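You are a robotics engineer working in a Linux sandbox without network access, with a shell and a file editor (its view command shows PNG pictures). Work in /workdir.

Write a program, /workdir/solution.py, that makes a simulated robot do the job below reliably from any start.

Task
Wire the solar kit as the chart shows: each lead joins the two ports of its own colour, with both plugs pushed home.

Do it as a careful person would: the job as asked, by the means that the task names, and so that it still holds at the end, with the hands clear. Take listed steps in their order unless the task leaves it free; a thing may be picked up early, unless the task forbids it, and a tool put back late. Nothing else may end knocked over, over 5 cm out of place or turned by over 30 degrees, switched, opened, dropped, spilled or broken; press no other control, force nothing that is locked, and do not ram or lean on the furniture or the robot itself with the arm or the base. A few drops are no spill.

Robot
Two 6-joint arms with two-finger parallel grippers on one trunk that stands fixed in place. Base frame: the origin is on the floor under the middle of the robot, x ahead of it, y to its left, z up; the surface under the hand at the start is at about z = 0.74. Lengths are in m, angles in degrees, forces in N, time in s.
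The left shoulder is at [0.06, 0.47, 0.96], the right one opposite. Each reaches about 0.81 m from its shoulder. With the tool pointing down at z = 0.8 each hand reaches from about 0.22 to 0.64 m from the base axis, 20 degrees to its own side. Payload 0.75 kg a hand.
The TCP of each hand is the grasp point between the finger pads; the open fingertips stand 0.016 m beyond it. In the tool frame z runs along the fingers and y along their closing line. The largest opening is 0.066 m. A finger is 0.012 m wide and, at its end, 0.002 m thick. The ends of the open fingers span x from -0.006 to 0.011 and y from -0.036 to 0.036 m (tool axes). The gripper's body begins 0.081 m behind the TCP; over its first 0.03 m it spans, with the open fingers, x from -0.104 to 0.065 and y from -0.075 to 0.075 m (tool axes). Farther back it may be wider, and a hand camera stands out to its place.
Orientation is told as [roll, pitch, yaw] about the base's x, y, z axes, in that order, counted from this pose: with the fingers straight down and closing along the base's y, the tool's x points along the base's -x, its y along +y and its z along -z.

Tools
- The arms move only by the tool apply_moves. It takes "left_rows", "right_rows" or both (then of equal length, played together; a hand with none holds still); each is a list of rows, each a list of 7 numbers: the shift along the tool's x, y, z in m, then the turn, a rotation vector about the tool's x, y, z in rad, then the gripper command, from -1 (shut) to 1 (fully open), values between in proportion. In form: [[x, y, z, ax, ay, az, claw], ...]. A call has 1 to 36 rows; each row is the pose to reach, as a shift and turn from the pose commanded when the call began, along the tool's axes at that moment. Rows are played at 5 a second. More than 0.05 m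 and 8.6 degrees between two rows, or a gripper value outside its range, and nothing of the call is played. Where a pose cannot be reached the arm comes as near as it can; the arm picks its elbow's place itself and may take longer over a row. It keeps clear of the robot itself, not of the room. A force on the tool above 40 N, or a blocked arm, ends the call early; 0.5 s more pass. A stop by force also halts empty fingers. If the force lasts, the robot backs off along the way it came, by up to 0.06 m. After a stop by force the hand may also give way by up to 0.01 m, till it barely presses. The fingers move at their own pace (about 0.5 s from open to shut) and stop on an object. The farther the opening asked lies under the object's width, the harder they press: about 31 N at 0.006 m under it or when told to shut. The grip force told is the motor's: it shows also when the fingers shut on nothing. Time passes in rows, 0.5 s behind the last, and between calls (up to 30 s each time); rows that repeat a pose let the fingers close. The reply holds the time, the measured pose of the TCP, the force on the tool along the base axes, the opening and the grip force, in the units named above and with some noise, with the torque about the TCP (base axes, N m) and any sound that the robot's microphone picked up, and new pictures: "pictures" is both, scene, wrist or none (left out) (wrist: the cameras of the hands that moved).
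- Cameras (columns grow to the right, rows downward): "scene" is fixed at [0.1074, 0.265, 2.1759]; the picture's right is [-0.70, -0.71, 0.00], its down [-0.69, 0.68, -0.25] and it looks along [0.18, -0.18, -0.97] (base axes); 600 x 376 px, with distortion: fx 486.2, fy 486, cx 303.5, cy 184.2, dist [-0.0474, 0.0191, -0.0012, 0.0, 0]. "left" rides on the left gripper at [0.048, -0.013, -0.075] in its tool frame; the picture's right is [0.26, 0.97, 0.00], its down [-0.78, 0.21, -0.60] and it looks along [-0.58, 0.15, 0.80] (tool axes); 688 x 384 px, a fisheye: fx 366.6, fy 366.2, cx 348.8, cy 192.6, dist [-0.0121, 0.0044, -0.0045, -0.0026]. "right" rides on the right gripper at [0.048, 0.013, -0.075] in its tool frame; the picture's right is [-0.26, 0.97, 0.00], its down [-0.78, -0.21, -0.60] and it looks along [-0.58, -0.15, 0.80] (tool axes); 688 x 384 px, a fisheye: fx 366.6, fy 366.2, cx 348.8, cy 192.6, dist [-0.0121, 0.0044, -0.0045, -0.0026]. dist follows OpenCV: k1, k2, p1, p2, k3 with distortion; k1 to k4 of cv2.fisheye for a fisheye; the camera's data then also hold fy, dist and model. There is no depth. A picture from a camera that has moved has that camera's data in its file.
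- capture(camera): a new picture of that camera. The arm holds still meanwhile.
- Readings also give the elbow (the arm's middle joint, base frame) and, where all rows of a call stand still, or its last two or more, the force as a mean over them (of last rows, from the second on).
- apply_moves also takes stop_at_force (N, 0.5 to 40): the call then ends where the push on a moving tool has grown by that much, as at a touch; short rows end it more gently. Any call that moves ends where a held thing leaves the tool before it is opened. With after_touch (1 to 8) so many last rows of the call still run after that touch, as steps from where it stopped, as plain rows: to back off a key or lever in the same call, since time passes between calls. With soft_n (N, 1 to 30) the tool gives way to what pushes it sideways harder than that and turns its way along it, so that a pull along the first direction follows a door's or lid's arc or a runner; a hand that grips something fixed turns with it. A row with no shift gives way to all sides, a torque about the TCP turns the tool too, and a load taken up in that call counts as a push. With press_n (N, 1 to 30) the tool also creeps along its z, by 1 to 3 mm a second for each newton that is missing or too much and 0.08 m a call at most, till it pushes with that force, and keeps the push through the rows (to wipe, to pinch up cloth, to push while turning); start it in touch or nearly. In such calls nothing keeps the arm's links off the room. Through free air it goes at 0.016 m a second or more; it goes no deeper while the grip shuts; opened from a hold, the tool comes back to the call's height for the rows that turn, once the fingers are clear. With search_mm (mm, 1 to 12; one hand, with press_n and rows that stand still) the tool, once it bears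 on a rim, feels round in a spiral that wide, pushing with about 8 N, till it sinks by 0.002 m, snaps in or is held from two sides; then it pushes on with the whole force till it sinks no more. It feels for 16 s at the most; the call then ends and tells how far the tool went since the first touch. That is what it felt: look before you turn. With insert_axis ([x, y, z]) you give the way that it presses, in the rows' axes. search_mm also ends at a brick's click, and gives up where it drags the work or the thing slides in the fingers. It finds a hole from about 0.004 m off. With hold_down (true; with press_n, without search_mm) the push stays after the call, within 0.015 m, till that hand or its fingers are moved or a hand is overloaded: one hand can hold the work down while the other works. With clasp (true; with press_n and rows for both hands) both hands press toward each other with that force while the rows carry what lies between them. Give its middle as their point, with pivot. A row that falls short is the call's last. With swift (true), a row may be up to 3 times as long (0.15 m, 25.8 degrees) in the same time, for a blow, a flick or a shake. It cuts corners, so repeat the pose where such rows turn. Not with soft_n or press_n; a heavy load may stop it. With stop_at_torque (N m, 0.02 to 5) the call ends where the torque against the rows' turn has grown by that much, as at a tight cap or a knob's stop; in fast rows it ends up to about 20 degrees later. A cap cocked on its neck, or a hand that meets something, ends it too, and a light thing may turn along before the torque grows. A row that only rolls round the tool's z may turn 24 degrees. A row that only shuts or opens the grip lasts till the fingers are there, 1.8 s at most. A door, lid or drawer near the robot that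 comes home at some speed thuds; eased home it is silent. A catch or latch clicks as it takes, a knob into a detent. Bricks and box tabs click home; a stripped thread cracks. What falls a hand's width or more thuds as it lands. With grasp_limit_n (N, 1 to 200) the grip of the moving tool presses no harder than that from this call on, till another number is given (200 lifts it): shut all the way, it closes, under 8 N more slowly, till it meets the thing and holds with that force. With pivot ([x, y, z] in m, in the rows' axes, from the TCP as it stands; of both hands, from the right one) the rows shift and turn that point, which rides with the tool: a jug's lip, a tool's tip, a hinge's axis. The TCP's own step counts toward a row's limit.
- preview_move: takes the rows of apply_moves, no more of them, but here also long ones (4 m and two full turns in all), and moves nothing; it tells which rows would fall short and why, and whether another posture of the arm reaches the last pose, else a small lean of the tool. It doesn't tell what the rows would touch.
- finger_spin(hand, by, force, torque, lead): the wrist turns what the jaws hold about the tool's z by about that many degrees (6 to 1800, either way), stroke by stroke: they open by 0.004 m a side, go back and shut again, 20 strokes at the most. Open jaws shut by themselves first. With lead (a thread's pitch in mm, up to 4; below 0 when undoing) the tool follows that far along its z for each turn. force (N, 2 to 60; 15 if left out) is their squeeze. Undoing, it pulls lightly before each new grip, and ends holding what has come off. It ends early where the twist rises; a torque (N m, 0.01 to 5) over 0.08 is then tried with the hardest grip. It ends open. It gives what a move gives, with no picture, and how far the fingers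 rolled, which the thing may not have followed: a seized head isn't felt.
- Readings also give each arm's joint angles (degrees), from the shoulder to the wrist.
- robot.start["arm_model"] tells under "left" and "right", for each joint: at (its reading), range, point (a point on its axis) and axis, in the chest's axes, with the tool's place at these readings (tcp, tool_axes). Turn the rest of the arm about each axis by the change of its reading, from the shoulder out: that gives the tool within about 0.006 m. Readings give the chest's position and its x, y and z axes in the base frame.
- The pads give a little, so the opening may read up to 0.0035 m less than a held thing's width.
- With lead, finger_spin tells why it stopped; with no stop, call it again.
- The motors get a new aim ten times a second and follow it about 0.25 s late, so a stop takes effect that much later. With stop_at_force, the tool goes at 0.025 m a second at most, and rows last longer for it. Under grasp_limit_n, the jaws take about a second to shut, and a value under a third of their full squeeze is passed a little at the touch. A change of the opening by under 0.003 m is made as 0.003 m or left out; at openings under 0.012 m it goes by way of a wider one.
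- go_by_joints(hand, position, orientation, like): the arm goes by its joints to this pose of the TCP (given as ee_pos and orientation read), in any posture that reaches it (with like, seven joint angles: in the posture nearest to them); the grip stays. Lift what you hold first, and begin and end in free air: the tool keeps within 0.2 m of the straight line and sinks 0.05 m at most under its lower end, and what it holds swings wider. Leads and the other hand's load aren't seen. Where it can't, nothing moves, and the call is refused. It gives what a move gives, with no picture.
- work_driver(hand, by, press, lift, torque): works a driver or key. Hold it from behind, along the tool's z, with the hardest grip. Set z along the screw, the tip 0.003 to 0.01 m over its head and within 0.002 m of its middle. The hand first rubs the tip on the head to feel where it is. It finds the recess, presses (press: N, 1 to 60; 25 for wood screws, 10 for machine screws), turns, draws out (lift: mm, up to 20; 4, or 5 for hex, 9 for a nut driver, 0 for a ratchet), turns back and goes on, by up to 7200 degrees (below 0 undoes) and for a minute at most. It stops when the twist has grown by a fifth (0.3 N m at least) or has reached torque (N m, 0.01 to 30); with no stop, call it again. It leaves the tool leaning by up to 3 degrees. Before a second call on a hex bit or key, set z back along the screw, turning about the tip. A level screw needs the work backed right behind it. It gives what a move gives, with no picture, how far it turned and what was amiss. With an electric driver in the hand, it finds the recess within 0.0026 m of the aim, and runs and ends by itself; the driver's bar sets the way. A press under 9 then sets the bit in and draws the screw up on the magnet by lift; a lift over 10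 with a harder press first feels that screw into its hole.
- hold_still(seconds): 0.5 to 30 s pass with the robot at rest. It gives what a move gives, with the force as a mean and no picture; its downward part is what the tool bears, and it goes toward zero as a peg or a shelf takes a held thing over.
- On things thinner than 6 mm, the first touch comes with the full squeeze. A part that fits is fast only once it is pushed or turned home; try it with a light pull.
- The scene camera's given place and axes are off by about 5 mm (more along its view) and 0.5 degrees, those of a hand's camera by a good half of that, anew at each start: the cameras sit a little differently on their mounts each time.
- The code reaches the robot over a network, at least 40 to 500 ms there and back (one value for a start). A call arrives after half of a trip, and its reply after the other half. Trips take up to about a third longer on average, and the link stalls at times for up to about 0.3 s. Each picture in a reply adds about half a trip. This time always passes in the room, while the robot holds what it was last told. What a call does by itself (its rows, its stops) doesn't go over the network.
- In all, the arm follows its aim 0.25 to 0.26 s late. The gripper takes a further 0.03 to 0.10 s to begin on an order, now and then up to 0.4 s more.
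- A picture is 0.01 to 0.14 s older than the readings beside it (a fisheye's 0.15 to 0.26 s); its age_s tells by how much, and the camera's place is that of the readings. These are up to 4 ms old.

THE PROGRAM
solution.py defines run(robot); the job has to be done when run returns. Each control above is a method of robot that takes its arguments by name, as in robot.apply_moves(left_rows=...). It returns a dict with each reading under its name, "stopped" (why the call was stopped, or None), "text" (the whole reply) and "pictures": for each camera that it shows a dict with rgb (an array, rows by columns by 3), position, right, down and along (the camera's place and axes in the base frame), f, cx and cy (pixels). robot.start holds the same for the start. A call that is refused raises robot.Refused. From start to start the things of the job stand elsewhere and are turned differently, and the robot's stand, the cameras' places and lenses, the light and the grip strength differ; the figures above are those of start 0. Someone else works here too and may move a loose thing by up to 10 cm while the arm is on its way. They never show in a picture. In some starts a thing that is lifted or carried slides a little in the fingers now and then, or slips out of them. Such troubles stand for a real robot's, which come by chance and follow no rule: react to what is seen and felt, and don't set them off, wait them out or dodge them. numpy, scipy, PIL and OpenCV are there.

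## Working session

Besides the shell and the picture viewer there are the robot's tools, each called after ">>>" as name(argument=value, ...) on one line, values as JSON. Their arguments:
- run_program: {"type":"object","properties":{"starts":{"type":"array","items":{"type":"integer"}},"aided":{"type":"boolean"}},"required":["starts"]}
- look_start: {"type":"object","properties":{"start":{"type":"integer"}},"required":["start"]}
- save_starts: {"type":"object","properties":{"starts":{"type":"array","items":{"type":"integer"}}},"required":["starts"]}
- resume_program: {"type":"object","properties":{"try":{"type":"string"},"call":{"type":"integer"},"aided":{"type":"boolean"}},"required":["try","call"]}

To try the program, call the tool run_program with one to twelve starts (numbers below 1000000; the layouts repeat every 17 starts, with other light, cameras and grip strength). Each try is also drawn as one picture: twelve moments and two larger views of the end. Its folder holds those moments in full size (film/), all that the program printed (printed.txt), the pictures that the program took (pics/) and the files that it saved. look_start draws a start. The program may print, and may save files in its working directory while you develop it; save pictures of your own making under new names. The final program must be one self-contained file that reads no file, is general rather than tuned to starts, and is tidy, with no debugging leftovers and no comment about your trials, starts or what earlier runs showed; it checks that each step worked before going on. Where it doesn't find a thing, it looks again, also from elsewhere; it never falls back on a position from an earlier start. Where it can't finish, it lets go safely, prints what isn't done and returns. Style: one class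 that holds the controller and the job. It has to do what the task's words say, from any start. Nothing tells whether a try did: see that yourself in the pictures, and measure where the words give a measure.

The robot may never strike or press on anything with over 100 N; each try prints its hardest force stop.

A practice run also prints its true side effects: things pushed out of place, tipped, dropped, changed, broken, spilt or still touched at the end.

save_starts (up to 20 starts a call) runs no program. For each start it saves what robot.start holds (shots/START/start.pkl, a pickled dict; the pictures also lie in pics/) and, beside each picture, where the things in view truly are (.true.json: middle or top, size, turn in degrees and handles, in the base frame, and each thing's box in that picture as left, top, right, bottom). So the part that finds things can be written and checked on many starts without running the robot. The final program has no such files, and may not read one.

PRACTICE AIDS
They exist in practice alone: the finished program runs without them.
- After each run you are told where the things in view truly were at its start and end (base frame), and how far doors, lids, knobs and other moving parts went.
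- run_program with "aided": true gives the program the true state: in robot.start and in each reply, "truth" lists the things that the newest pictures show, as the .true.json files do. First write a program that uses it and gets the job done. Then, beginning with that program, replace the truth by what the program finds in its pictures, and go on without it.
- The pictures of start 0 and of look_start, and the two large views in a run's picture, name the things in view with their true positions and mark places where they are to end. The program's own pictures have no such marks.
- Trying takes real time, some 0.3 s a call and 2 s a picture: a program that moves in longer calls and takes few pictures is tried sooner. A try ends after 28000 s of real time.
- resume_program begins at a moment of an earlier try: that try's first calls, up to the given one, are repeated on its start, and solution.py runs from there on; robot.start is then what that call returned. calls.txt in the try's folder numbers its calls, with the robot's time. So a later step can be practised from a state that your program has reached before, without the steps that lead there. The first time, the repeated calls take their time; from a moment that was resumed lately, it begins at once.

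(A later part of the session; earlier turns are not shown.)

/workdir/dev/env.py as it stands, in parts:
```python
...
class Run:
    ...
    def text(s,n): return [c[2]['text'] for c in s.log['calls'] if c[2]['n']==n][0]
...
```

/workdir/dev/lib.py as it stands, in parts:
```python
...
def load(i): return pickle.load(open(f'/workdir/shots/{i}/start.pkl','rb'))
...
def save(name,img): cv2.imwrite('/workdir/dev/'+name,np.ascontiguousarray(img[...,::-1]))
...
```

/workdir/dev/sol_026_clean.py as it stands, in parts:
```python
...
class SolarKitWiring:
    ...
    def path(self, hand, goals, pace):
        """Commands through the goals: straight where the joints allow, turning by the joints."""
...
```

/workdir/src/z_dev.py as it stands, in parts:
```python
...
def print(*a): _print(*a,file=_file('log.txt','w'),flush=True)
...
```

```bash
cd /workdir && cat src/b_robot.py; cat src/z_dev.py
```

```text
class SolarKitWiring:
    """Controller for both arms, and the job."""

    def __init__(self, robot):
        self.robot = robot
        self.reading = robot.start
        chest = np.array(robot.start["chest position"])
        self.arm = {hand: read_arm(robot.start["arm_model"][hand], chest) for hand in HANDS}
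        self.errors = {hand: np.zeros(len(ERROR_SPREAD)) for hand in HANDS}
        self.aim = {hand: self.read_pose(hand) for hand in HANDS}
        self.goal = dict(self.aim)
        self.lag = {hand: np.zeros(6) for hand in HANDS}
        self.opening = {hand: FULL_OPENING for hand in HANDS}
        self.face = np.eye(4)
        self.middle = 0.0
        self.ports = []
        self.sightings = []
        self.lanes = {}
        self.leads = {}
        self.litter = np.zeros((0, 3))
        self.whereabouts = {}
        self.bad_spots = np.zeros((0, 3))
        self.held = {}
        self.snapped = False

    # ------------------------------------------------------------ where the hands are

    def joints(self, hand):
        return np.radians(self.reading[hand + "_joint angles"])[JOINTS]

    def read_pose(self, hand):
        angles, place = self.reading[hand + "_orientation"], self.reading[hand + "_ee_pos"]
        return turned(*angles, at=place) @ FINGERS_DOWN

    def correction(self, hand, angles, errors=None):
        """The motion from a hand's pose as the motors read it to its true pose."""
        arm, errors = self.arm[hand], self.errors[hand] if errors is None else errors
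        true = mounting(arm, errors) @ links(arm, angles + errors[:6])[-1]
        return true @ np.linalg.inv(links(arm, angles)[-1])

    def pose(self, hand):
        return self.correction(hand, self.joints(hand)) @ self.read_pose(hand)

    def posture(self, hand, poses):
        """Joint readings for a true tool pose, or a stack of them."""
        arm, errors = self.arm[hand], self.errors[hand]
        return solve_joints(arm, inverse(mounting(arm, errors)) @ poses) - errors[:6]

    def margin(self, hand, poses):
        """Degrees that the joints have to spare at these poses; below zero where one is barred."""
        corners = np.einsum("...ij,kj->...ki", poses, GRIPPER_CORNERS)[..., :3]
        depth, along, _ = np.moveaxis(carried(inverse(self.face), corners), -1, 0)
        tall = np.abs(along - self.middle) > CONTROLLER_HALF_WIDTH
        floor = np.select([tall & (depth > 0.014), tall & (depth > -0.002), depth > -0.004,
                           corners[..., 0] < STAND_FRONT], OBSTACLE_TOPS, TABLE + 0.02)
        margin = joint_margin(self.arm[hand], self.posture(hand, poses))
        return np.where((corners[..., 2] > floor).all(-1), margin, -180)

    def margin_along(self, hand, first, last):
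        """The same for straight strokes, on which the wrist must not swing round."""
        swing = np.abs(self.posture(hand, first) - self.posture(hand, last)).max(-1)
        margin = np.minimum(self.margin(hand, first), self.margin(hand, last))
        return np.where(swing < 1.0, margin, -180)

    def reachable(self, hand, poses):
        return [pose for pose in poses if not np.isnan(self.posture(hand, pose)).any()]

    # ------------------------------------------------------------ moving

    def path(self, hand, goals, pace):
        """Commands through the goals: straight where the joints allow, turning by the joints."""
        arm, pose = self.arm[hand], self.aim[hand]
        angles = solve_joints(arm, pose)
        if not np.abs(angles - self.joints(hand)).max() < 0.5:
            angles = self.joints(hand)
        commands = []
        for goal in goals:
            end = self.posture(hand, goal)
            if np.isnan(end).any():
                raise Trouble(f"the {hand} hand cannot reach {np.round(goal[:3, 3], 3)}")
            target = nudged(inverse(self.correction(hand, end)) @ goal, self.lag[hand])
            first, last = gap(pose, tool_at(arm, angles)), gap(target, tool_at(arm, end))

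            def poses(count, straight):
                shares = np.linspace(0, 1, count + 1)
                stack = np.array([nudged(tool_at(arm, angles + share * (end - angles)),
                                         first + share * (last - first)) for share in shares])
                if straight:
                    stack[:, :3, 3] = np.linspace(pose[:3, 3], target[:3, 3], count + 1)
                return stack

            straight = joint_margin(arm, solve_joints(arm, poses(20, True)[2:-2])).min() > 0
            fine = poses(20, straight)
            steps = 20 * np.array([gap(*pair) for pair in zip(fine[1:], fine)])
            shift, turn = np.linalg.norm(steps.reshape(-1, 2, 3), axis=2).max(0)
            count = int(1 + max(shift / pace, turn / 0.135, np.abs(end - angles).max() / 0.16))
            commands += list(poses(count, straight)[1:])
            pose, angles = target, end
        return commands

    def play(self, commands, **options):
        """One call of apply_moves. Tells whether all of its rows were played."""
        rows = {}
        for hand, poses in commands.items():
            claw = float(np.clip(2 * self.opening[hand] / FULL_OPENING - 1, -1, 1))
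            steps = [gap(inverse(self.aim[hand]) @ pose, np.eye(4)) for pose in poses]
            rows[hand + "_rows"] = [step.tolist() + [claw] for step in steps]
        try:
            self.reading = self.robot.apply_moves(**rows, **options)
        except self.robot.Refused as refusal:
            raise Trouble(f"a move was refused: {refusal}") from None
        for sound in re.findall(r"\b(snap|pop)\b", self.reading["text"]):
            self.snapped = sound == "snap"
            for port in self.ports:
                port.sure &= self.snapped
        for hand in HANDS:
            if self.reading["stopped"]:
                self.aim[hand] = self.read_pose(hand)
            elif hand in commands:
                self.aim[hand] = commands[hand][-1]
        return not self.reading["stopped"] and "out of reach" not in self.reading["text"]

    def move(self, goals, pace=0.035, rest=0, **options):
        """Take the hands through their lists of true poses. Tells whether they got through."""
        commands = {hand: self.path(hand, poses, pace) or [self.aim[hand]]
                    for hand, poses in goals.items()}
        count = max(map(len, commands.values())) + rest
        for hand, poses in commands.items():
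            poses += poses[-1:] * (count - len(poses))
            self.goal[hand] = goals[hand][-1] if goals[hand] else self.goal[hand]
        for first in range(0, count, 36):
            if not self.play({hand: poses[first:first + 36] for hand, poses in commands.items()},
                             **options):
                return False
        return True

    def settle(self, hand, share=1.0):
        """Learn how far the arm rests from its goal, so that the next move makes up for it."""
        miss = gap(self.goal[hand], self.pose(hand))
        self.lag[hand] = np.clip(self.lag[hand] + share * miss, -MOST_LAG, MOST_LAG)

    def stroke(self, hand, *goals, pace=0.012):
        if not self.move({hand: list(goals)}, pace, rest=1):
            raise Trouble(f"the {hand} hand was stopped on its way")

    def set_fingers(self, hand, opening):
        self.opening[hand] = opening
        self.move({hand: []}, rest=2)

    # ------------------------------------------------------------ looking and calibrating

    def look(self, hand, at_ports=False):
        """A new picture of a hand's camera; one of the ports also refines the calibration."""
        view = self.take_in(hand, self.robot.capture(camera=hand)["pictures"][hand])
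        if at_ports and self.note_rings(view):
            self.calibrate()
            view.pose = self.camera(hand, view.joints, view.read, self.errors[hand])
        return view

    def take_in(self, hand, picture):
        read = np.eye(4)
        axes = np.array([picture["right"], picture["down"], picture["along"]]).T
        read[:3, :3], read[:3, 3] = Rotation.from_matrix(axes).as_matrix(), picture["position"]
        view = Record(hand=hand, rgb=np.asarray(picture["rgb"], np.float32), read=read,
                      joints=self.joints(hand), lens=np.r_[np.flip(picture["dist"]), 1.0],
                      focal=np.array([picture["f"], picture["fy"]]),
                      middle=np.array([picture["cx"], picture["cy"]]))
        view.smooth, view.likeness = cv2.GaussianBlur(view.rgb, (0, 0), 0.7), {}
        view.labels = lead_pixels(view.smooth)
        view.pose = self.camera(hand, view.joints, read, self.errors[hand])
        return view

    def camera(self, hand, angles, read, errors):
        return self.correction(hand, angles, errors) @ read @ frame(errors[6:9], errors[9:12])

    def note_rings(self, view):
        """Match the rings in a picture with the ports, adding ports not seen before."""
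        count = len(self.sightings)
        for ring in find_rings(view, self.face):
            depth, along, height = carried(inverse(self.face), ring.place)
            known = len(self.sightings) > 20
            if abs(ring.place[2] - TABLE - PORT_HEIGHT) > 0.035 or ring.place[0] > 0.7 or (
                    known and np.hypot(depth, height) > 0.025):
                continue
            colour = colour_name(ring.rgb)
            same = [port for port in self.ports
                    if port.colour == colour and abs(port.along - along) < 0.06]
            if not same:
                same = [Record(colour=colour, along=along, index=len(self.ports), seen=0,
                               roll=0, grip=None, home=False, sure=False)]
                self.ports += same
            same[0].seen += 1
            self.sightings.append(Record(
                hand=view.hand, joints=view.joints, read=view.read, port=same[0].index,
                colour=colour, rgb=ring.rgb, ray=ring.ray @ view.pose[:3, :3],
                range=np.linalg.norm(ring.place - view.pose[:3, 3])))
        return len(self.sightings) > count

    def calibrate(self):
        """Fit the errors of arms and cameras, and the row of ports, to all sightings of rings."""
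        count, stacks = 2 * len(ERROR_SPREAD), {}
        for hand in HANDS:
            seen = [vars(s) for s in self.sightings if s.hand == hand]
            if seen:
                stacks[hand] = Record(**{key: np.array([s[key] for s in seen]) for key in seen[0]})

        def unpack(values):
            errors, (x, yaw), along = np.split(values, [count, count + 2])
            face = frame((x, 0, TABLE + PORT_HEIGHT), (0, 0, yaw))
            return dict(zip(HANDS, errors.reshape(2, -1))), face, along

        def misfit(values):
            errors, face, along = unpack(values)
            parts = [[face[1, 0] / 0.2], *(errors[hand] / ERROR_SPREAD for hand in HANDS)]
            for hand, seen in stacks.items():
                eyes = self.camera(hand, seen.joints, seen.read, errors[hand])
                offset = face[:3, 3] + np.outer(along[seen.port], face[:3, 1]) - eyes[:, :3, 3]
                local = np.einsum("nij,ni->nj", eyes[:, :3, :3], offset)
                miss = np.r_[(unit(local) - seen.ray).ravel() / 0.002,
                             (np.linalg.norm(local, axis=1) / seen.range - 1) / 0.03]
                parts.append(miss / (1 + (miss / 2.8) ** 2) ** 0.25)
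            return np.concatenate(parts)

        start = np.r_[self.errors["left"], self.errors["right"], self.face[0, 3] or 0.55,
                      np.radians(heading(self.face)), [port.along for port in self.ports]]
        self.errors, self.face, along = unpack(
            least_squares(misfit, start, x_scale=0.01, max_nfev=15).x)
        for port, place in zip(self.ports, along):
            port.along = place


# ======================= development wrapper
import pickle as _pickle, time as _time, traceback as _tb, sys as _sys, os as _os
np.set_printoptions(linewidth=220,suppress=True,precision=1)
_LOG=dict(calls=[],views=[],fits=[],events=[])
_print=print; _files={}
def _file(name,mode):
    if name not in _files: _files[name]=open(name,mode)
    return _files[name]
def print(*a): _print(*a,file=_file('log.txt','w'),flush=True)
class _Abort(Exception): pass
class _Robot:
    def __init__(s,r): s.r=r; s.start=r.start; s.Refused=r.Refused; s.n=0; s.truth=[]
    def __getattr__(s,name):
        f=getattr(s.r,name)
        def call(**k):
            try: rep=f(**k)
            finally: s.n+=1
            s.truth=rep.get('truth',[])
            _LOG['calls'].append((name,k,{'n':s.n,**{a:b for a,b in rep.items() if a!='pictures'}}))
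            if name=='capture':
                p=rep['pictures'][k['camera']]
                f2=_file('pics.pkl','wb'); _LOG.setdefault('index',{})[s.n]=f2.tell()
                _pickle.dump(dict(p,rgb=cv2.imencode('.png',np.asarray(p['rgb'],np.uint8))[1],truth=s.truth),f2); f2.flush()
            return rep
        return call
def _say(w,*a): print('%3d %5.0f'%(w.robot.n,w.reading['t']),*a)
def _extra(r): return [l.replace('the force on the tool passed its limit at','force').split('(the read')[0].split('; the comm')[0][:90] for l in r['text'].split('\n') if not l.startswith(('left_','right_','t:','chest','left joints','right joints','stops so far','taken','truth'))] or ''
def _wrap(name,before=None,after=None):
    if not hasattr(SolarKitWiring,name): return
    f=getattr(SolarKitWiring,name)
    def g(w,*a,**k):
        if before: before(w,*a,**k)
        r=f(w,*a,**k)
        if after: after(w,r,*a,**k)
        return r
    setattr(SolarKitWiring,name,g)
def _callers():
    f=_sys._getframe(2); out=[]
    while f:
        if not f.f_code.co_name.startswith(('_','<')) and f.f_code.co_name not in ('g','move','stroke'): out.append(f.f_code.co_name)
        f=f.f_back
    return out
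def _state(w,hand):
    m=gap(w.goal[hand],w.pose(hand)); r=w.reading
    return '%s P%s miss%s F%s op %.1f'%(hand[0],(w.pose(hand)[:3,3]*1000).round(),m[:3]*1000,np.round(r[hand+'_force']),r[hand+'_opening']*1000)
def _view(w,v,hand,*a,**k):
    v.n=w.robot.n; v.tool=w.pose(hand)
    _LOG['views'].append({k:x for k,x in vars(v).items() if k in ('n','hand','pose','read','joints','lens','focal','middle','tool')})
    _LOG['views'][-1].update(caller=_callers()[0],face=w.face,seated=[(p.colour,w.home(p)) for p in w.ports if p.grip])
_wrap('look',after=_view)
def _moved(w,ok,goals,*a,**k):
    caller=_callers()[0]
    for hand in goals:
        if caller=='line_up' and hand in w.held:
            s,c=w.pin_at(hand,w._port); w._trail.append('%.1f(%.1f,%.1f)'%(s*1000,*(c*1000)))
        if caller!='press' and (not ok or caller in _VERBOSE or _extra(w.reading)): _say(w,'    ',caller,_state(w,hand),_extra(w.reading))
_VERBOSE={'set_fingers'}
_wrap('move',after=_moved)
def _pressed(w,r,hand,port,short,across,force,down=0):
    s,c=w.pin_at(hand,port); t=w.reading['text']
    T=[t for t in w.robot.truth if t['name']==port.colour+' plug' and np.linalg.norm(t['centre']-w.held_pose(hand)[:3,3])<0.02]
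    w._trail.append('F%d%+.0f:%.1f(%.1f,%.1f)[%.0f]%s%s'%(force,-down,s*1000,*(c*1000),np.linalg.norm(w.reading[hand+'_force']),'t%d/%d'%(T[0]['tilt'],round(T[0]['centre'][2]*1000)-782) if T else '',_extra(w.reading)))
    if force==0: _say(w,'     push',' '.join(w._trail[3:] if w._trail[0][0]!='F' else w._trail)); w._trail=[]
_wrap('press',after=_pressed)
def _logfit(name):
    f=globals()[name]
    def g(view,colour,guess,*a,**k):
        r=f(view,colour,guess,*a,**k); caller=_sys._getframe(1).f_code.co_name
        if caller in ('best_fit','<genexpr>','fit_held'): return r
        _LOG['fits'].append(dict(n=getattr(view,'n',None) or _W.robot.n,caller=caller,colour=colour,guess=guess,pose=r.pose,score=r.score))
        if caller!='find_plugs':
            d=gap(inverse(guess)@r.pose,np.eye(4)); print('%3d       '%_W.robot.n,'    fit',caller,colour,'%.2f'%r.score,d[:3]*1000,np.degrees(d[3:]),_true(r))
        return r
    globals()[name]=g
_logfit('fit_plug'); _logfit('best_fit'); _logfit('fit_held')
def _true(p):
    T=[t for t in _W.robot.truth if t['name']==p.colour+' plug']
    if not T: return ''
    t=min(T,key=lambda t:np.linalg.norm(t['centre']-p.pose[:3,3])); return 'true%s yaw%+.0f tilt%d'%(((t['centre']-p.pose[:3,3])*1000).round(),(t['yaw']-heading(p.pose))%180-90,t['tilt'])
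_pp=lambda p:'%s(%.0f,%.0f,%.0f)%.2f/%.2f'%(p.colour[:3],p.pose[0,3]*1000,p.pose[1,3]*1000,heading(p.pose),p.score,getattr(p,'crowding',0))
_lean=lambda h:np.degrees(np.arctan2(h[0,2],-h[2,2]))
_wrap('scan',after=lambda w,plugs,colour,slant:_say(w,'  scan',colour,slant,(w.whereabouts[colour][:2]*1000).round(),' '.join(map(_pp,plugs))))
_wrap('pick',before=lambda w,p,g,*a,**k:_say(w,'PICK',g.hand,_pp(p),'lean %.0f twist %d worth %.1f'%(_lean(g.hold),g.twist,g.worth)))
def _traced(w,r,views):
    _LOG['events'].append(dict(kind='sweep',n=w.robot.n,views=[v.n for v in views],leads={c:vars(l) for c,l in w.leads.items()}))
    _say(w,'  sweep',' '.join('%s(%.0f,%.0f|%.0f%s)'%(c[:3],*(w.whereabouts[c][:2]*1000),l.along.max()*1000,'*'*bool(w.is_in_lane(l))+'<'*len(l.buried)) for c,l in w.leads.items()))
_wrap('trace',after=_traced)
def _carry(w,way):
    g=way.grip; _save(w)
    _LOG['events'].append(dict(kind='carry',n=w.robot.n,hand=g.hand,colour=g.lead.colour,spot=g.spot,grasp=g.grasp,route=way.route))
    _say(w,'CARRY',g.hand,g.lead.colour,'at',(g.spot[:2,3]*1000).round(),'%.0f'%heading(g.pinch),'len %.0f'%(g.length*1000),'to',(way.route[-1][:2,3]*1000).round(),'worth %.1f/%.1f'%(g.worth,way.worth))
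_wrap('carry',before=_carry)
_wrap('rearrange',before=lambda w,port,whole:_say(w,'REARRANGE',port.colour,whole))
_wrap('put_back',before=lambda w,hand:_say(w,'PUT BACK',hand))
def _ins(w,hand,port):
    w._port=port; w._trail=[]; _say(w,'INSERT',hand,port.colour,'%.0f'%(port.along*1000),'roll %.0f worth %.1f'%w.roll_for(hand,w.held[hand].hold,port))
_wrap('insert',before=_ins)
def _again(word):
    def f(w,port,**k): w._port=port; w._trail=[]; _say(w,word,port.colour)
    return f
_wrap('push_again',before=_again('AGAIN'))
def _drawn(w,*a): _say(w,'     DRAW',' '.join(w._trail)); w._trail=[]
_wrap('draw_out',after=_drawn)
_wrap('leave',after=lambda w,r,hand,port,*a:_say(w,'WIRED' if port.home else 'STARTED' if port.grip else 'EMPTY',port.colour))
def _sorted(w,*a): w._sorted=True
_wrap('wire_all',before=_sorted)
def _held_picture(w,r,hand,port,*a):
    if r and _HELD_PICTURE:
        v=w.look(hand); _LOG['events'].append(dict(kind='snap',n=w.robot.n,hand=hand,colour=port.colour,home=w.home(port),tool=w.pose(hand),hold=w.held[hand].hold))
_HELD_PICTURE=False
_wrap('push',after=_held_picture)
def _cal(w,*a):
    _say(w,'CAL',len(w.sightings),w.face[:3,3]*1000,'%.2f'%heading(w.face),' '.join('%s%d/%d'%(p.colour[:3],round(float(p.along)*1000),p.seen) for p in sorted(w.ports,key=lambda p:-p.along)))
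_wrap('survey_kit',after=_cal)
def _save(w):
    if _SCENE: w.robot.capture(camera='scene')
    _pickle.dump({k:v for k,v in vars(w).items() if k not in ('robot','reading')},open('ck_%d.pkl'%w.robot.n,'wb'))
def _checkpoint(w,*a):
    _save(w); _say(w,'== ADVANCE',*a)
    w._steps=getattr(w,'_steps',0)+1
    if w._steps-1.5*sum(p.home for p in w.ports)>_PATIENCE: raise _Abort()
_SCENE=True; _PATIENCE=14
_wrap('advance',before=_checkpoint)
def run(robot):
    global _W
    t=_time.process_time(); print(_time.ctime()); _W=w=SolarKitWiring(_Robot(robot))
    if robot.start['t']>1:
        name=open('/workdir/dev/resume.txt').read().strip(); vars(w).update(_pickle.load(open(name,'rb'))); w._steps=1.5*sum(p.home for p in w.ports)
        w.robot.n=int(name.split('ck_')[1][:-4])
    try: globals().get('experiment',(lambda w:(getattr(w,'_sorted',0) or w.attempt(w.sort_leads),w.wire_all(),w.park('left'),w.park('right'))) if w.ports else SolarKitWiring.run)(w)
    except Exception: print(_tb.format_exc())
    _cal(w); print(_time.ctime(),'cpu %.0f'%(_time.process_time()-t),'wired',sum(p.home for p in w.ports))
    _print('wired',sum(p.home for p in w.ports),'t %.0f'%w.reading['t'],'steps',getattr(w,'_steps',0))
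    w.robot.capture(camera='scene')
    _LOG['end']=dict(face=w.face,errors=w.errors,ports=[vars(p) for p in w.ports],sightings=[vars(s) for s in w.sightings])
    _pickle.dump(_LOG,open('log.pkl','wb'))
```

```bash
cd /workdir && ls runs/027_start113/pics | grep png | sort -n | tail -18 | tr '\n' ' '; python - <<'EOF'
import glob,os
from PIL import Image,ImageDraw
fs=sorted(glob.glob('runs/027_start113/pics/*.png'),key=lambda f:int(os.path.basename(f).split('_')[0]))[-14:]
fs=fs[4:13]
o=Image.new('RGB',(688*3,384*3))
for i,f in enumerate(fs):
    im=Image.open(f).convert('RGB'); ImageDraw.Draw(im).text((5,5),os.path.basename(f),fill='yellow'); o.paste(im,(688*(i%3),384*(i//3)))
o.save('dev/o.png')
EOF
cat src/a_head.py | sed -n 1,140p
```

```text
1366_left.png 1368_left.png 1374_left.png 1389_left.png 1391_right.png 1393_right.png 1395_right.png 1397_right.png 1399_right.png 1403_right.png 1405_right.png 1407_right.png 1410_left.png 1413_right.png 1416_left.png 1418_left.png 1420_left.png 1422_left.png """Wire the solar kit: each lead joins the two ports of its own colour.

The hand cameras and the joints are calibrated on the ports' rings. The leads are then lifted by
their cords and laid out side by side before their ports. Each plug is gripped by its sides,
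measured in the fingers, pushed home till it snaps, and looked at again.
"""
import re
from contextlib import suppress
from itertools import product
from types import SimpleNamespace as Record

import cv2
import numpy as np
from scipy import ndimage
from scipy.optimize import least_squares
from scipy.sparse.csgraph import connected_components, dijkstra, minimum_spanning_tree
from scipy.spatial import KDTree, distance_matrix
from scipy.spatial.transform import Rotation

HANDS = ("left", "right")
SIDE = {"left": 1, "right": -1}
JOINTS = [0, 1, 3, 4, 5, 6]
FINGERS_DOWN = np.diag([-1.0, 1.0, -1.0, 1.0])
FULL_OPENING = 0.066
MOST_LAG = np.array([0.02, 0.02, 0.02, 0.05, 0.05, 0.05])
JOINT_STIFFNESS = np.array([70.0, 130.0, 180.0, 55.0, 150.0, 30.0])
MOST_WAIST_TORQUE = 8.0
UPWARD_STIFFNESS = 10000.0
# Usual errors of an arm: its six joints, its camera's place and turn, its mount's height and tilt.
ERROR_SPREAD = np.r_[np.radians([1.5, 1, 1, 2, 3, 3]), [0.003] * 3, [0.006] * 3,
                     0.003, 0.004, 0.004]

# The kit's parts (m). A plug's frame lies in the middle of its body, with x toward the pin.
TABLE = 0.74
PORT_HEIGHT = 0.042
RING_RADIUS = 0.0127
BODY = np.array([0.015, 0.007, 0.007])
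ROUNDING = 0.0025
PIN_LENGTH, PIN_RADIUS = 0.010, 0.0024
SLEEVE_LENGTH, SLEEVE_RADII = 0.010, (0.0045, 0.0032)
PIN_TIP = np.array([BODY[0] + PIN_LENGTH, 0, 0])
SLEEVE_END = np.array([-BODY[0] - SLEEVE_LENGTH, 0, 0])
LEAD_REACH, HALF_LEAD = 0.40, 0.217
LYING, CORD_LYING = TABLE + BODY[2], TABLE + 0.003
TABLE_DEPTH, TABLE_HALF_WIDTH = 0.326, 0.65
WOOD, GLOSS = (167, 121, 75), (200, 185, 165)
COLOURS = {
    "yellow": (200, 156, 28), "red": (175, 48, 38), "white": (205, 196, 182),
    "orange": (195, 97, 32), "green": (52, 122, 59), "blue": (58, 88, 150),
    "purple": (108, 56, 130),
}
LABEL = {colour: index for index, colour in enumerate(COLOURS)}
LEAST_TINT = {"yellow": 6, "red": 11, "white": 6, "orange": 3, "green": 9, "blue": 8, "purple": 7}
CONTROLLER_HALF_WIDTH = 0.14
STAND_FRONT = 0.183
OBSTACLE_TOPS = (0.945, 0.915, 0.845, 0.915)
GRIPPER_CORNERS = np.array([
    (x, side * y, z, 1) for side in (-1, 1) for z in (-0.081, -0.135)
    for x, y in ((-0.104, 0.025), (-0.03, 0.075), (0.03, 0.075), (0.065, 0.04))])

# Camera stations for the left hand, mirrored for the right: x, y, z, lean, yaw and roll.
STATIONS = [(0.36, 0.33, 0.92, 22, 0, 0), (0.42, 0.40, 0.87, 20, -20, 12),
            (0.43, 0.30, 0.84, 30, 25, -15), (0.42, 0.24, 0.88, 36, -5, 20),
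            (0.44, 0.16, 0.85, 38, 20, -10), (0.42, 0.10, 0.84, 18, -20, 0),
            (0.45, 0.05, 0.86, 38, 0, 15)]
SWEEP = (0.09, 0.265, 0.44, 0.62)
FIRST_LANE, LANE_WIDTH, LANE_DEPTH = 0.125, 0.12, 0.085
TRAVEL_HEIGHT, CARRY_HEIGHT = 0.87, 0.815
# The ways of a hand that holds a cord, ahead and up in shares of the length that hangs from it.
LIFTING = ((0.03, 0.25), (0.2, 0.7), (0.35, 1.3))
LAYING = ((1, 1.25), (1, 0.92), (0.75, 0.85), (0.45, 0.63), (0.15, 0.25), (0, 0.04), (-0.07, 0))
CORD_OPENING = 0.016
GRIP_POINT = (-0.004, 0, 0.012)
LEANS = (47, 44, 40, 35, 30, 26)
NARROW_OPENING, PORT_OPENING = 0.025, 0.031
FINGERTIP, FINGER_WIDTH, FINGER_THICKNESS = (-0.002, 0, 0.016), 0.012, 0.0025
# Strokes toward a port: how far short of home each ends, and the share of its miss that is learnt.
APPROACH = ((0.046, 1), (0.027, 0.7), (0.020, 0.5), (0.0155, 0.5), (0.012, 0.5), (0.0095, 0.5))
PIN_DEPTH = 0.007
PUSH_FORCES = (7, 12, 16, 20, 23, 26, 29)
DOWN_SHARE, DOWN_STIFFNESS = 0.4, 2500.0
PULL_FORCES = (12, 20, 27, 33, 39, 45)

# How far a plug may be from where it is expected, along and about its own axes.
DOUBT_FOUND = np.r_[0.005, 0.005, 0.001, np.radians([2, 2, 15])]
DOUBT_LYING = np.r_[0.005, 0.005, 0.0015, np.radians([2, 3, 10])]
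DOUBT_PROPPED = np.r_[0.004, 0.004, 0.003, np.radians([12, 7, 10])]
DOUBT_HELD = np.r_[0.003, 0.0015, 0.003, np.radians([1.5, 6, 1.5])]
DOUBT_SEATED = np.r_[0.005, 0.0005, 0.0005, np.radians([4, 1, 1])]
DOUBT_STARTED = np.r_[0.004, 0.0015, 0.001, np.radians([4, 4, 4])]


class Trouble(Exception):
    """A step did not work."""


# ---------------------------------------------------------------- geometry

def frame(position=(0, 0, 0), turn=(0, 0, 0)):
    """Pose from a position and a rotation vector."""
    pose = np.eye(4)
    pose[:3, :3] = cv2.Rodrigues(np.array(turn, float))[0]
    pose[:3, 3] = position
    return pose


def turned(roll=0.0, pitch=0.0, yaw=0.0, at=(0, 0, 0)):
    """Pose from angles in degrees about the fixed x, y and z axes."""
    return frame(at, Rotation.from_euler("xyz", [roll, pitch, yaw], degrees=True).as_rotvec())


def inverse(pose):
    back = np.eye(4)
    back[:3, :3] = pose[:3, :3].T
    back[:3, 3] = -pose[:3, :3].T @ pose[:3, 3]
    return back


def carried(pose, points):
    return np.asarray(points) @ pose[:3, :3].T + pose[:3, 3]


def gap(goal, pose):
    """Shift and rotation vector, in the base's axes, that take pose to goal."""
    turn = Rotation.from_matrix(goal[:3, :3] @ pose[:3, :3].T).as_rotvec()
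    return np.r_[goal[:3, 3] - pose[:3, 3], turn]


def distance(first, second):
    return np.linalg.norm(first[:3, 3] - second[:3, 3])


def nudged(pose, step):
    """The pose after a shift, or a shift and a turn, in the base's axes."""
    moved = pose.copy()
    moved[:3, 3] += step[:3]
    if len(step) > 3:
        moved[:3, :3] = frame(turn=step[3:])[:3, :3] @ pose[:3, :3]
    return moved
```

View /workdir/dev/o.png

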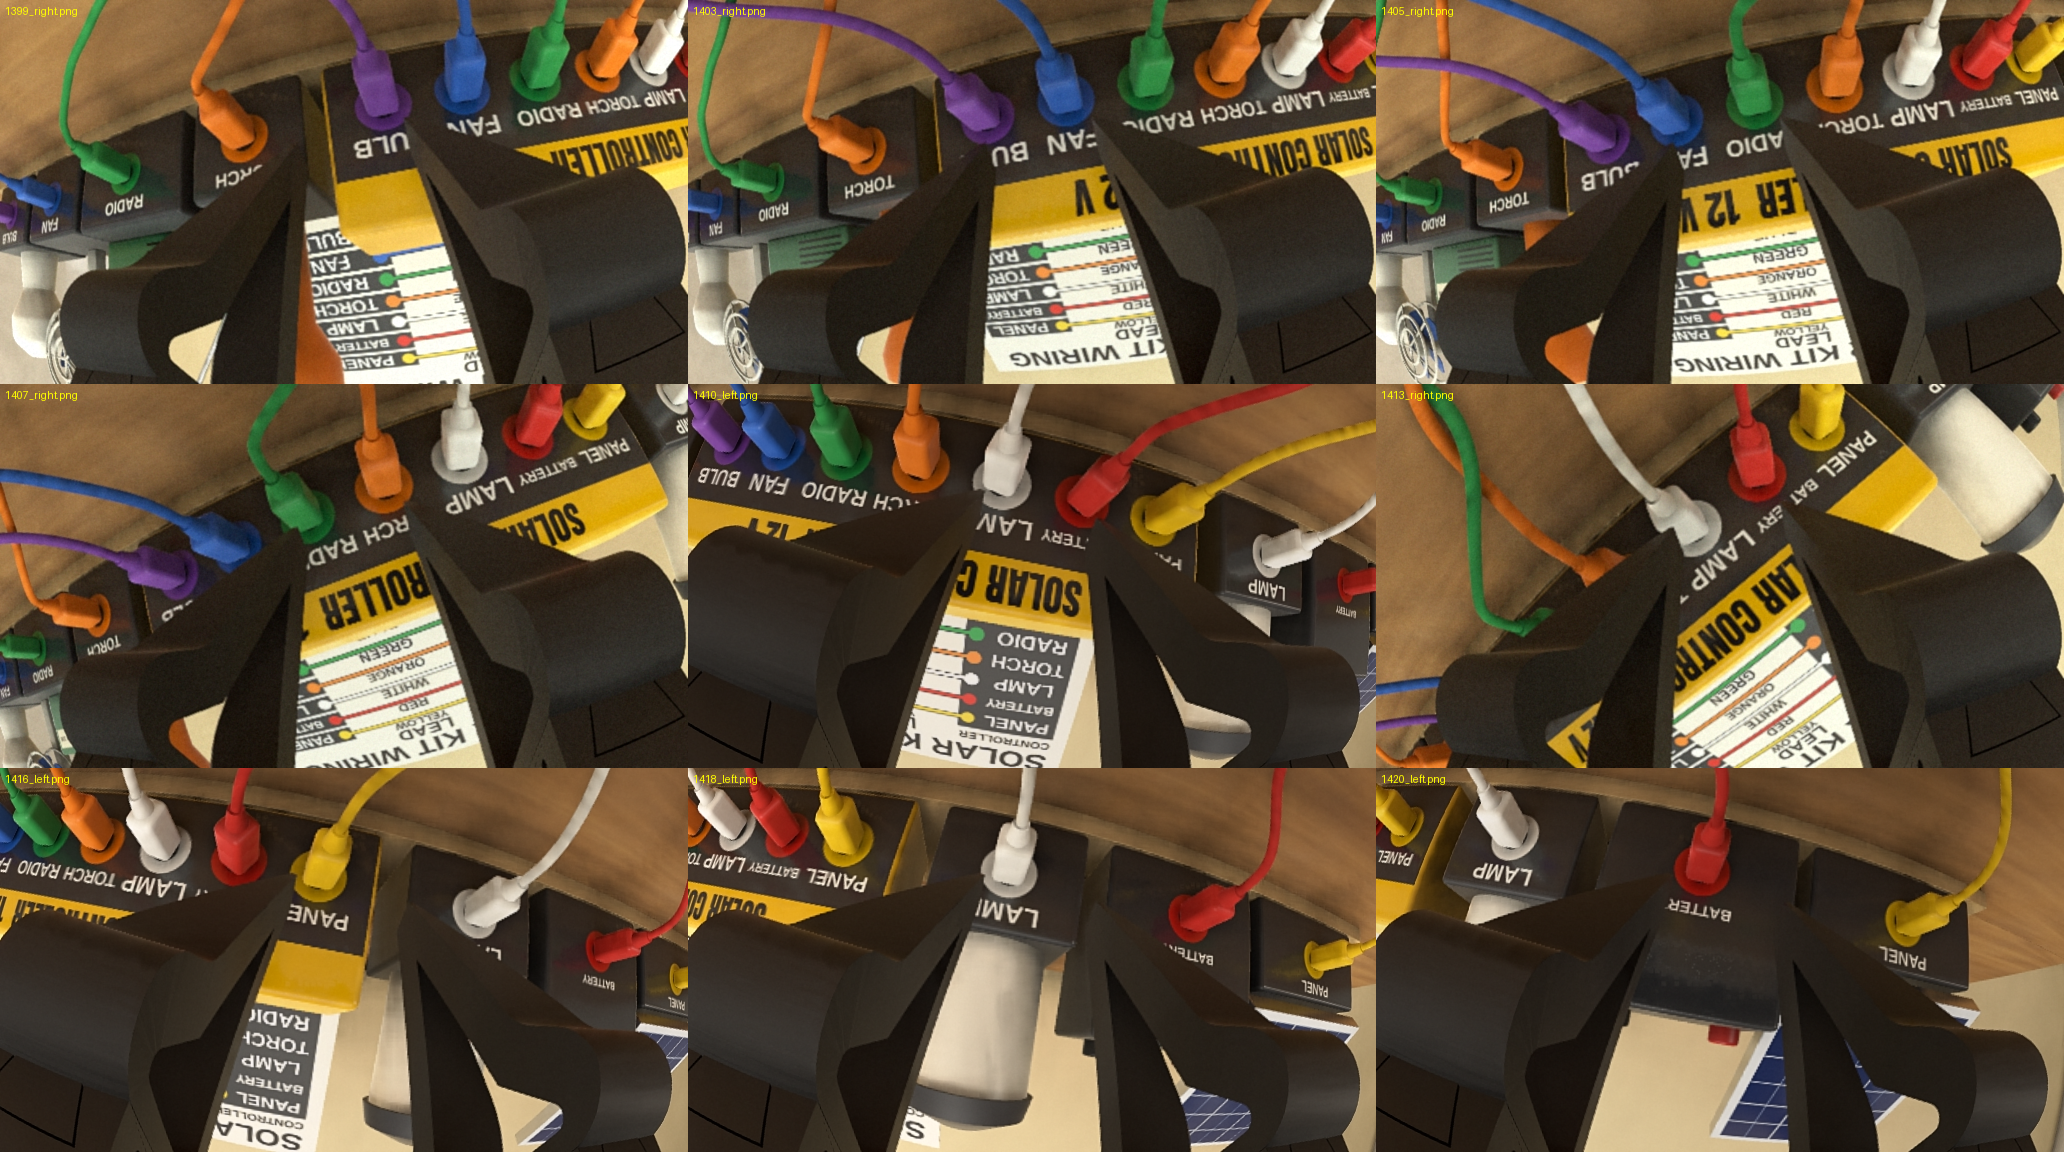

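```bash
cd /workdir && ls runs | tr '\n' ' '; python - <<'EOF'
import pickle,glob,re,numpy as np
PY={'yellow':(.385,.108),'red':(.277,.072),'white':(.185,.036),'orange':(0,-.175),'green':(-.036,-.255),'blue':(-.072,-.337),'purple':(-.108,-.412)}
rows=[]
for f in sorted(glob.glob('runs/02[2-5]_*/log.pkl')):
    try: L=pickle.load(open(f,'rb'))
    except Exception as e: print(f,e); continue
    hist={}
    snaps=[]
    for name,k,r in L['calls']:
        for s in re.findall(r"\b(snap|pop)\b",r.get('text','').split('truth')[0]): snaps.append((r['n'],s))
        for t in r.get('truth',[]):
            if t['name'].endswith('plug') and t['centre'][0]>0.512 and abs(t['centre'][2]-.782)<.004:
                c=t['name'].split()[0]; y=min(PY[c],key=lambda y:abs(y-t['centre'][1]))
                h=hist.setdefault((c,y),[])
                x=round(t['centre'][0]*1000,1)
                if not h or abs(h[-1][1]-x)>0.25: h.append((r['n'],x))
    for k,h in hist.items():
        rows.append(h[-1][1])
        if h[-1][1]<518.6 or any(b[1]<a[1]-0.4 for a,b in zip(h,h[1:])): print(f[5:16],k,h,[s for s in snaps if h[0][0]-3<=s[0]<=h[0][0]+25 or s[1]=='pop'])
print(np.histogram(rows,np.arange(515,521.6,.5)))
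EOF
```

```text
002_start3 003_start3 004_start3 005_start3 007_start3 008_start3 009_start3 010_start3 011_start3 012_start3 013_start11 013_start3 014_start0 014_start1 014_start2 014_start4 014_start5 014_start6 015_start5 016_start0 016_start1 016_start2 016_start3 016_start4 016_start5 016_start6 016_start7 016_start8 017_start11 017_start14 017_start26 017_start27 017_start29 017_start30 017_start32 017_start33 017_start36 017_start4 018_start11 018_start26 018_start32 018_start4 019_start11 019_start14 019_start26 019_start30 019_start32 019_start4 020_start51 020_start52 020_start53 020_start54 020_start56 020_start57 021_start51 021_start52 021_start53 021_start54 021_start56 021_start57 023_start53 025_start58 025_start59 025_start61 025_start63 025_start66 025_start67 026_start100 026_start101 026_start102 026_start103 026_start104 026_start105 027_start106 027_start107 027_start108 027_start109 027_start110 027_start111 027_start112 027_start113 027_start114 027_start115 027_start116 025_start58 ('orange', 0) [(359, 513.0), (360, 515.0), (361, 518.0), (362, 520.0), (365, 519.0)] [(362, 'snap')]
025_start59 ('orange', 0) [(420, 514.0), (421, 516.0), (422, 519.0), (423, 520.0), (425, 519.0)] [(422, 'snap')]
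025_start59 ('white', 0.185) [(447, 513.0), (448, 515.0), (449, 516.0), (450, 517.0), (481, 518.0), (484, 517.0), (558, 513.0), (559, 515.0), (560, 516.0), (561, 519.0), (562, 520.0)] []
(array([ 0,  0,  0,  0,  0,  0,  0,  0, 18,  0, 53,  0,  0]), array([515. , 515.5, 516. , 516.5, 517. , 517.5, 518. , 518.5, 519. ,
       519.5, 520. , 520.5, 521. , 521.5]))
```

```bash
cd /workdir && cat > dev/depths.py <<'EOF'
import pickle,glob,re,sys,numpy as np
PY={'yellow':(.385,.108),'red':(.277,.072),'white':(.185,.036),'orange':(0,-.175),'green':(-.036,-.255),'blue':(-.072,-.337),'purple':(-.108,-.412)}
rows=[]
for f in sorted(sum([glob.glob('runs/%s/log.pkl'%a) for a in sys.argv[1:]],[])):
    try: L=pickle.load(open(f,'rb'))
    except Exception as e: print(f,e); continue
    hist={}
    snaps=[]
    for i,(name,k,r) in enumerate(L['calls']):
        n=r.get('n',i+1)
        for s in re.findall(r"\b(snap|pop)\b",r.get('text','').split('truth')[0]): snaps.append((n,s))
        for t in r.get('truth',[]):
            if t['name'].endswith('plug') and t['centre'][0]>0.512 and abs(t['centre'][2]-.782)<.004:
                c=t['name'].split()[0]; y=min(PY[c],key=lambda y:abs(y-t['centre'][1]))
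                h=hist.setdefault((c,y),[])
                x=round(t['centre'][0]*1000)
                if not h or abs(h[-1][1]-x)>0.25: h.append((n,x))
    for k,h in hist.items():
        rows.append(h[-1][1])
        if max(x for _,x in h)>=519 and any(b[1]<=518 and a[1]>=519 for a,b in zip(h,h[1:])) or h[-1][1]==518: print(f[5:16],k,' '.join('%d:%d'%(n,x-500) for n,x in h),[s for s in snaps if any(abs(s[0]-n)<4 for n,_ in h)])
print(np.unique(rows,return_counts=True))
EOF
python dev/depths.py '01[3-9]_*' '02[0-5]_*'; grep -h -o "[^.]*\b\(snap\|pop\)\b[^.]*" -m2 runs/025_start58/log.txt | head -3; grep -l "pop" runs/*/log.txt
```

```text
013_start11 ('yellow', 0.108) 77:13 78:15 79:20 560:19 564:18 [(79, 'snap')]
013_start11 ('white', 0.036) 218:14 219:16 220:19 281:18 [(220, 'snap')]
013_start11 ('red', 0.072) 292:15 293:18 [(293, 'snap')]
014_start0/ ('yellow', 0.108) 97:14 98:15 99:18 100:20 292:19 294:18 [(100, 'snap')]
014_start0/ ('blue', -0.337) 154:13 156:15 189:14 190:15 191:17 192:18 207:19 209:20 210:19 211:17 231:19 [(205, 'snap'), (212, 'pop')]
014_start0/ ('white', 0.185) 251:14 252:15 253:18 254:19 274:18 341:13 342:15 343:18 344:19 495:18 [(254, 'snap'), (275, 'pop'), (343, 'snap')]
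014_start0/ ('white', 0.036) 315:15 316:20 449:19 495:18 [(316, 'snap')]
014_start0/ ('red', 0.277) 434:13 435:15 436:18 [(436, 'snap')]
014_start0/ ('green', -0.036) 708:14 709:16 710:17 711:18 725:19 730:17 745:15 746:18 [(723, 'snap'), (732, 'pop'), (746, 'snap')]
014_start1/ ('orange', 0) 314:15 315:18 316:20 319:19 983:18 985:19 988:18 [(316, 'snap')]
014_start1/ ('red', 0.277) 357:14 358:16 359:19 391:18 392:17 479:13 480:16 481:19 [(359, 'snap'), (393, 'pop'), (481, 'snap')]
014_start4/ ('yellow', 0.385) 112:13 113:14 115:16 130:17 131:18 [(132, 'snap')]
014_start5/ ('white', 0.036) 467:15 468:20 590:19 783:18 [(468, 'snap')]
014_start5/ ('red', 0.277) 496:14 497:16 513:14 514:15 515:17 516:19 801:18 [(516, 'snap'), (803, 'pop')]
014_start5/ ('red', 0.072) 678:14 679:15 680:19 751:18 799:17 [(680, 'snap')]
014_start6/ ('white', 0.036) 217:13 218:15 219:16 220:19 738:18 [(220, 'snap')]
019_start14 ('red', 0.277) 523:13 524:14 525:15 526:17 527:18 [(527, 'snap')]
019_start14 ('blue', -0.337) 606:14 607:15 608:16 610:18 [(612, 'snap')]
019_start26 ('orange', 0) 355:14 356:15 357:18 [(358, 'snap')]
020_start54 ('white', 0.185) 82:14 83:15 84:17 85:18 86:19 104:18 [(86, 'snap')]
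020_start56 ('orange', 0) 46:14 47:15 48:16 62:17 63:19 82:18 96:19 98:20 100:19 107:18 115:19 210:20 212:19 217:18 231:19 235:18 [(63, 'snap'), (237, 'pop')]
021_start51 ('white', 0.185) 436:13 437:15 438:16 439:18 440:19 604:18 [(439, 'snap')]
021_start53 ('red', 0.277) 503:14 504:15 505:17 506:18 []
021_start56 ('blue', -0.072) 897:18 []
(array([515, 516, 517, 518, 519, 520]), array([  1,   2,   3,  21, 139, 112]))
5)[34]t89/0['heard: snap'] F0+0:-2
8)[31]t90/0['heard: snap'] F0+0:-2
runs/014_start0/log.txt
runs/014_start1/log.txt
runs/014_start5/log.txt
```

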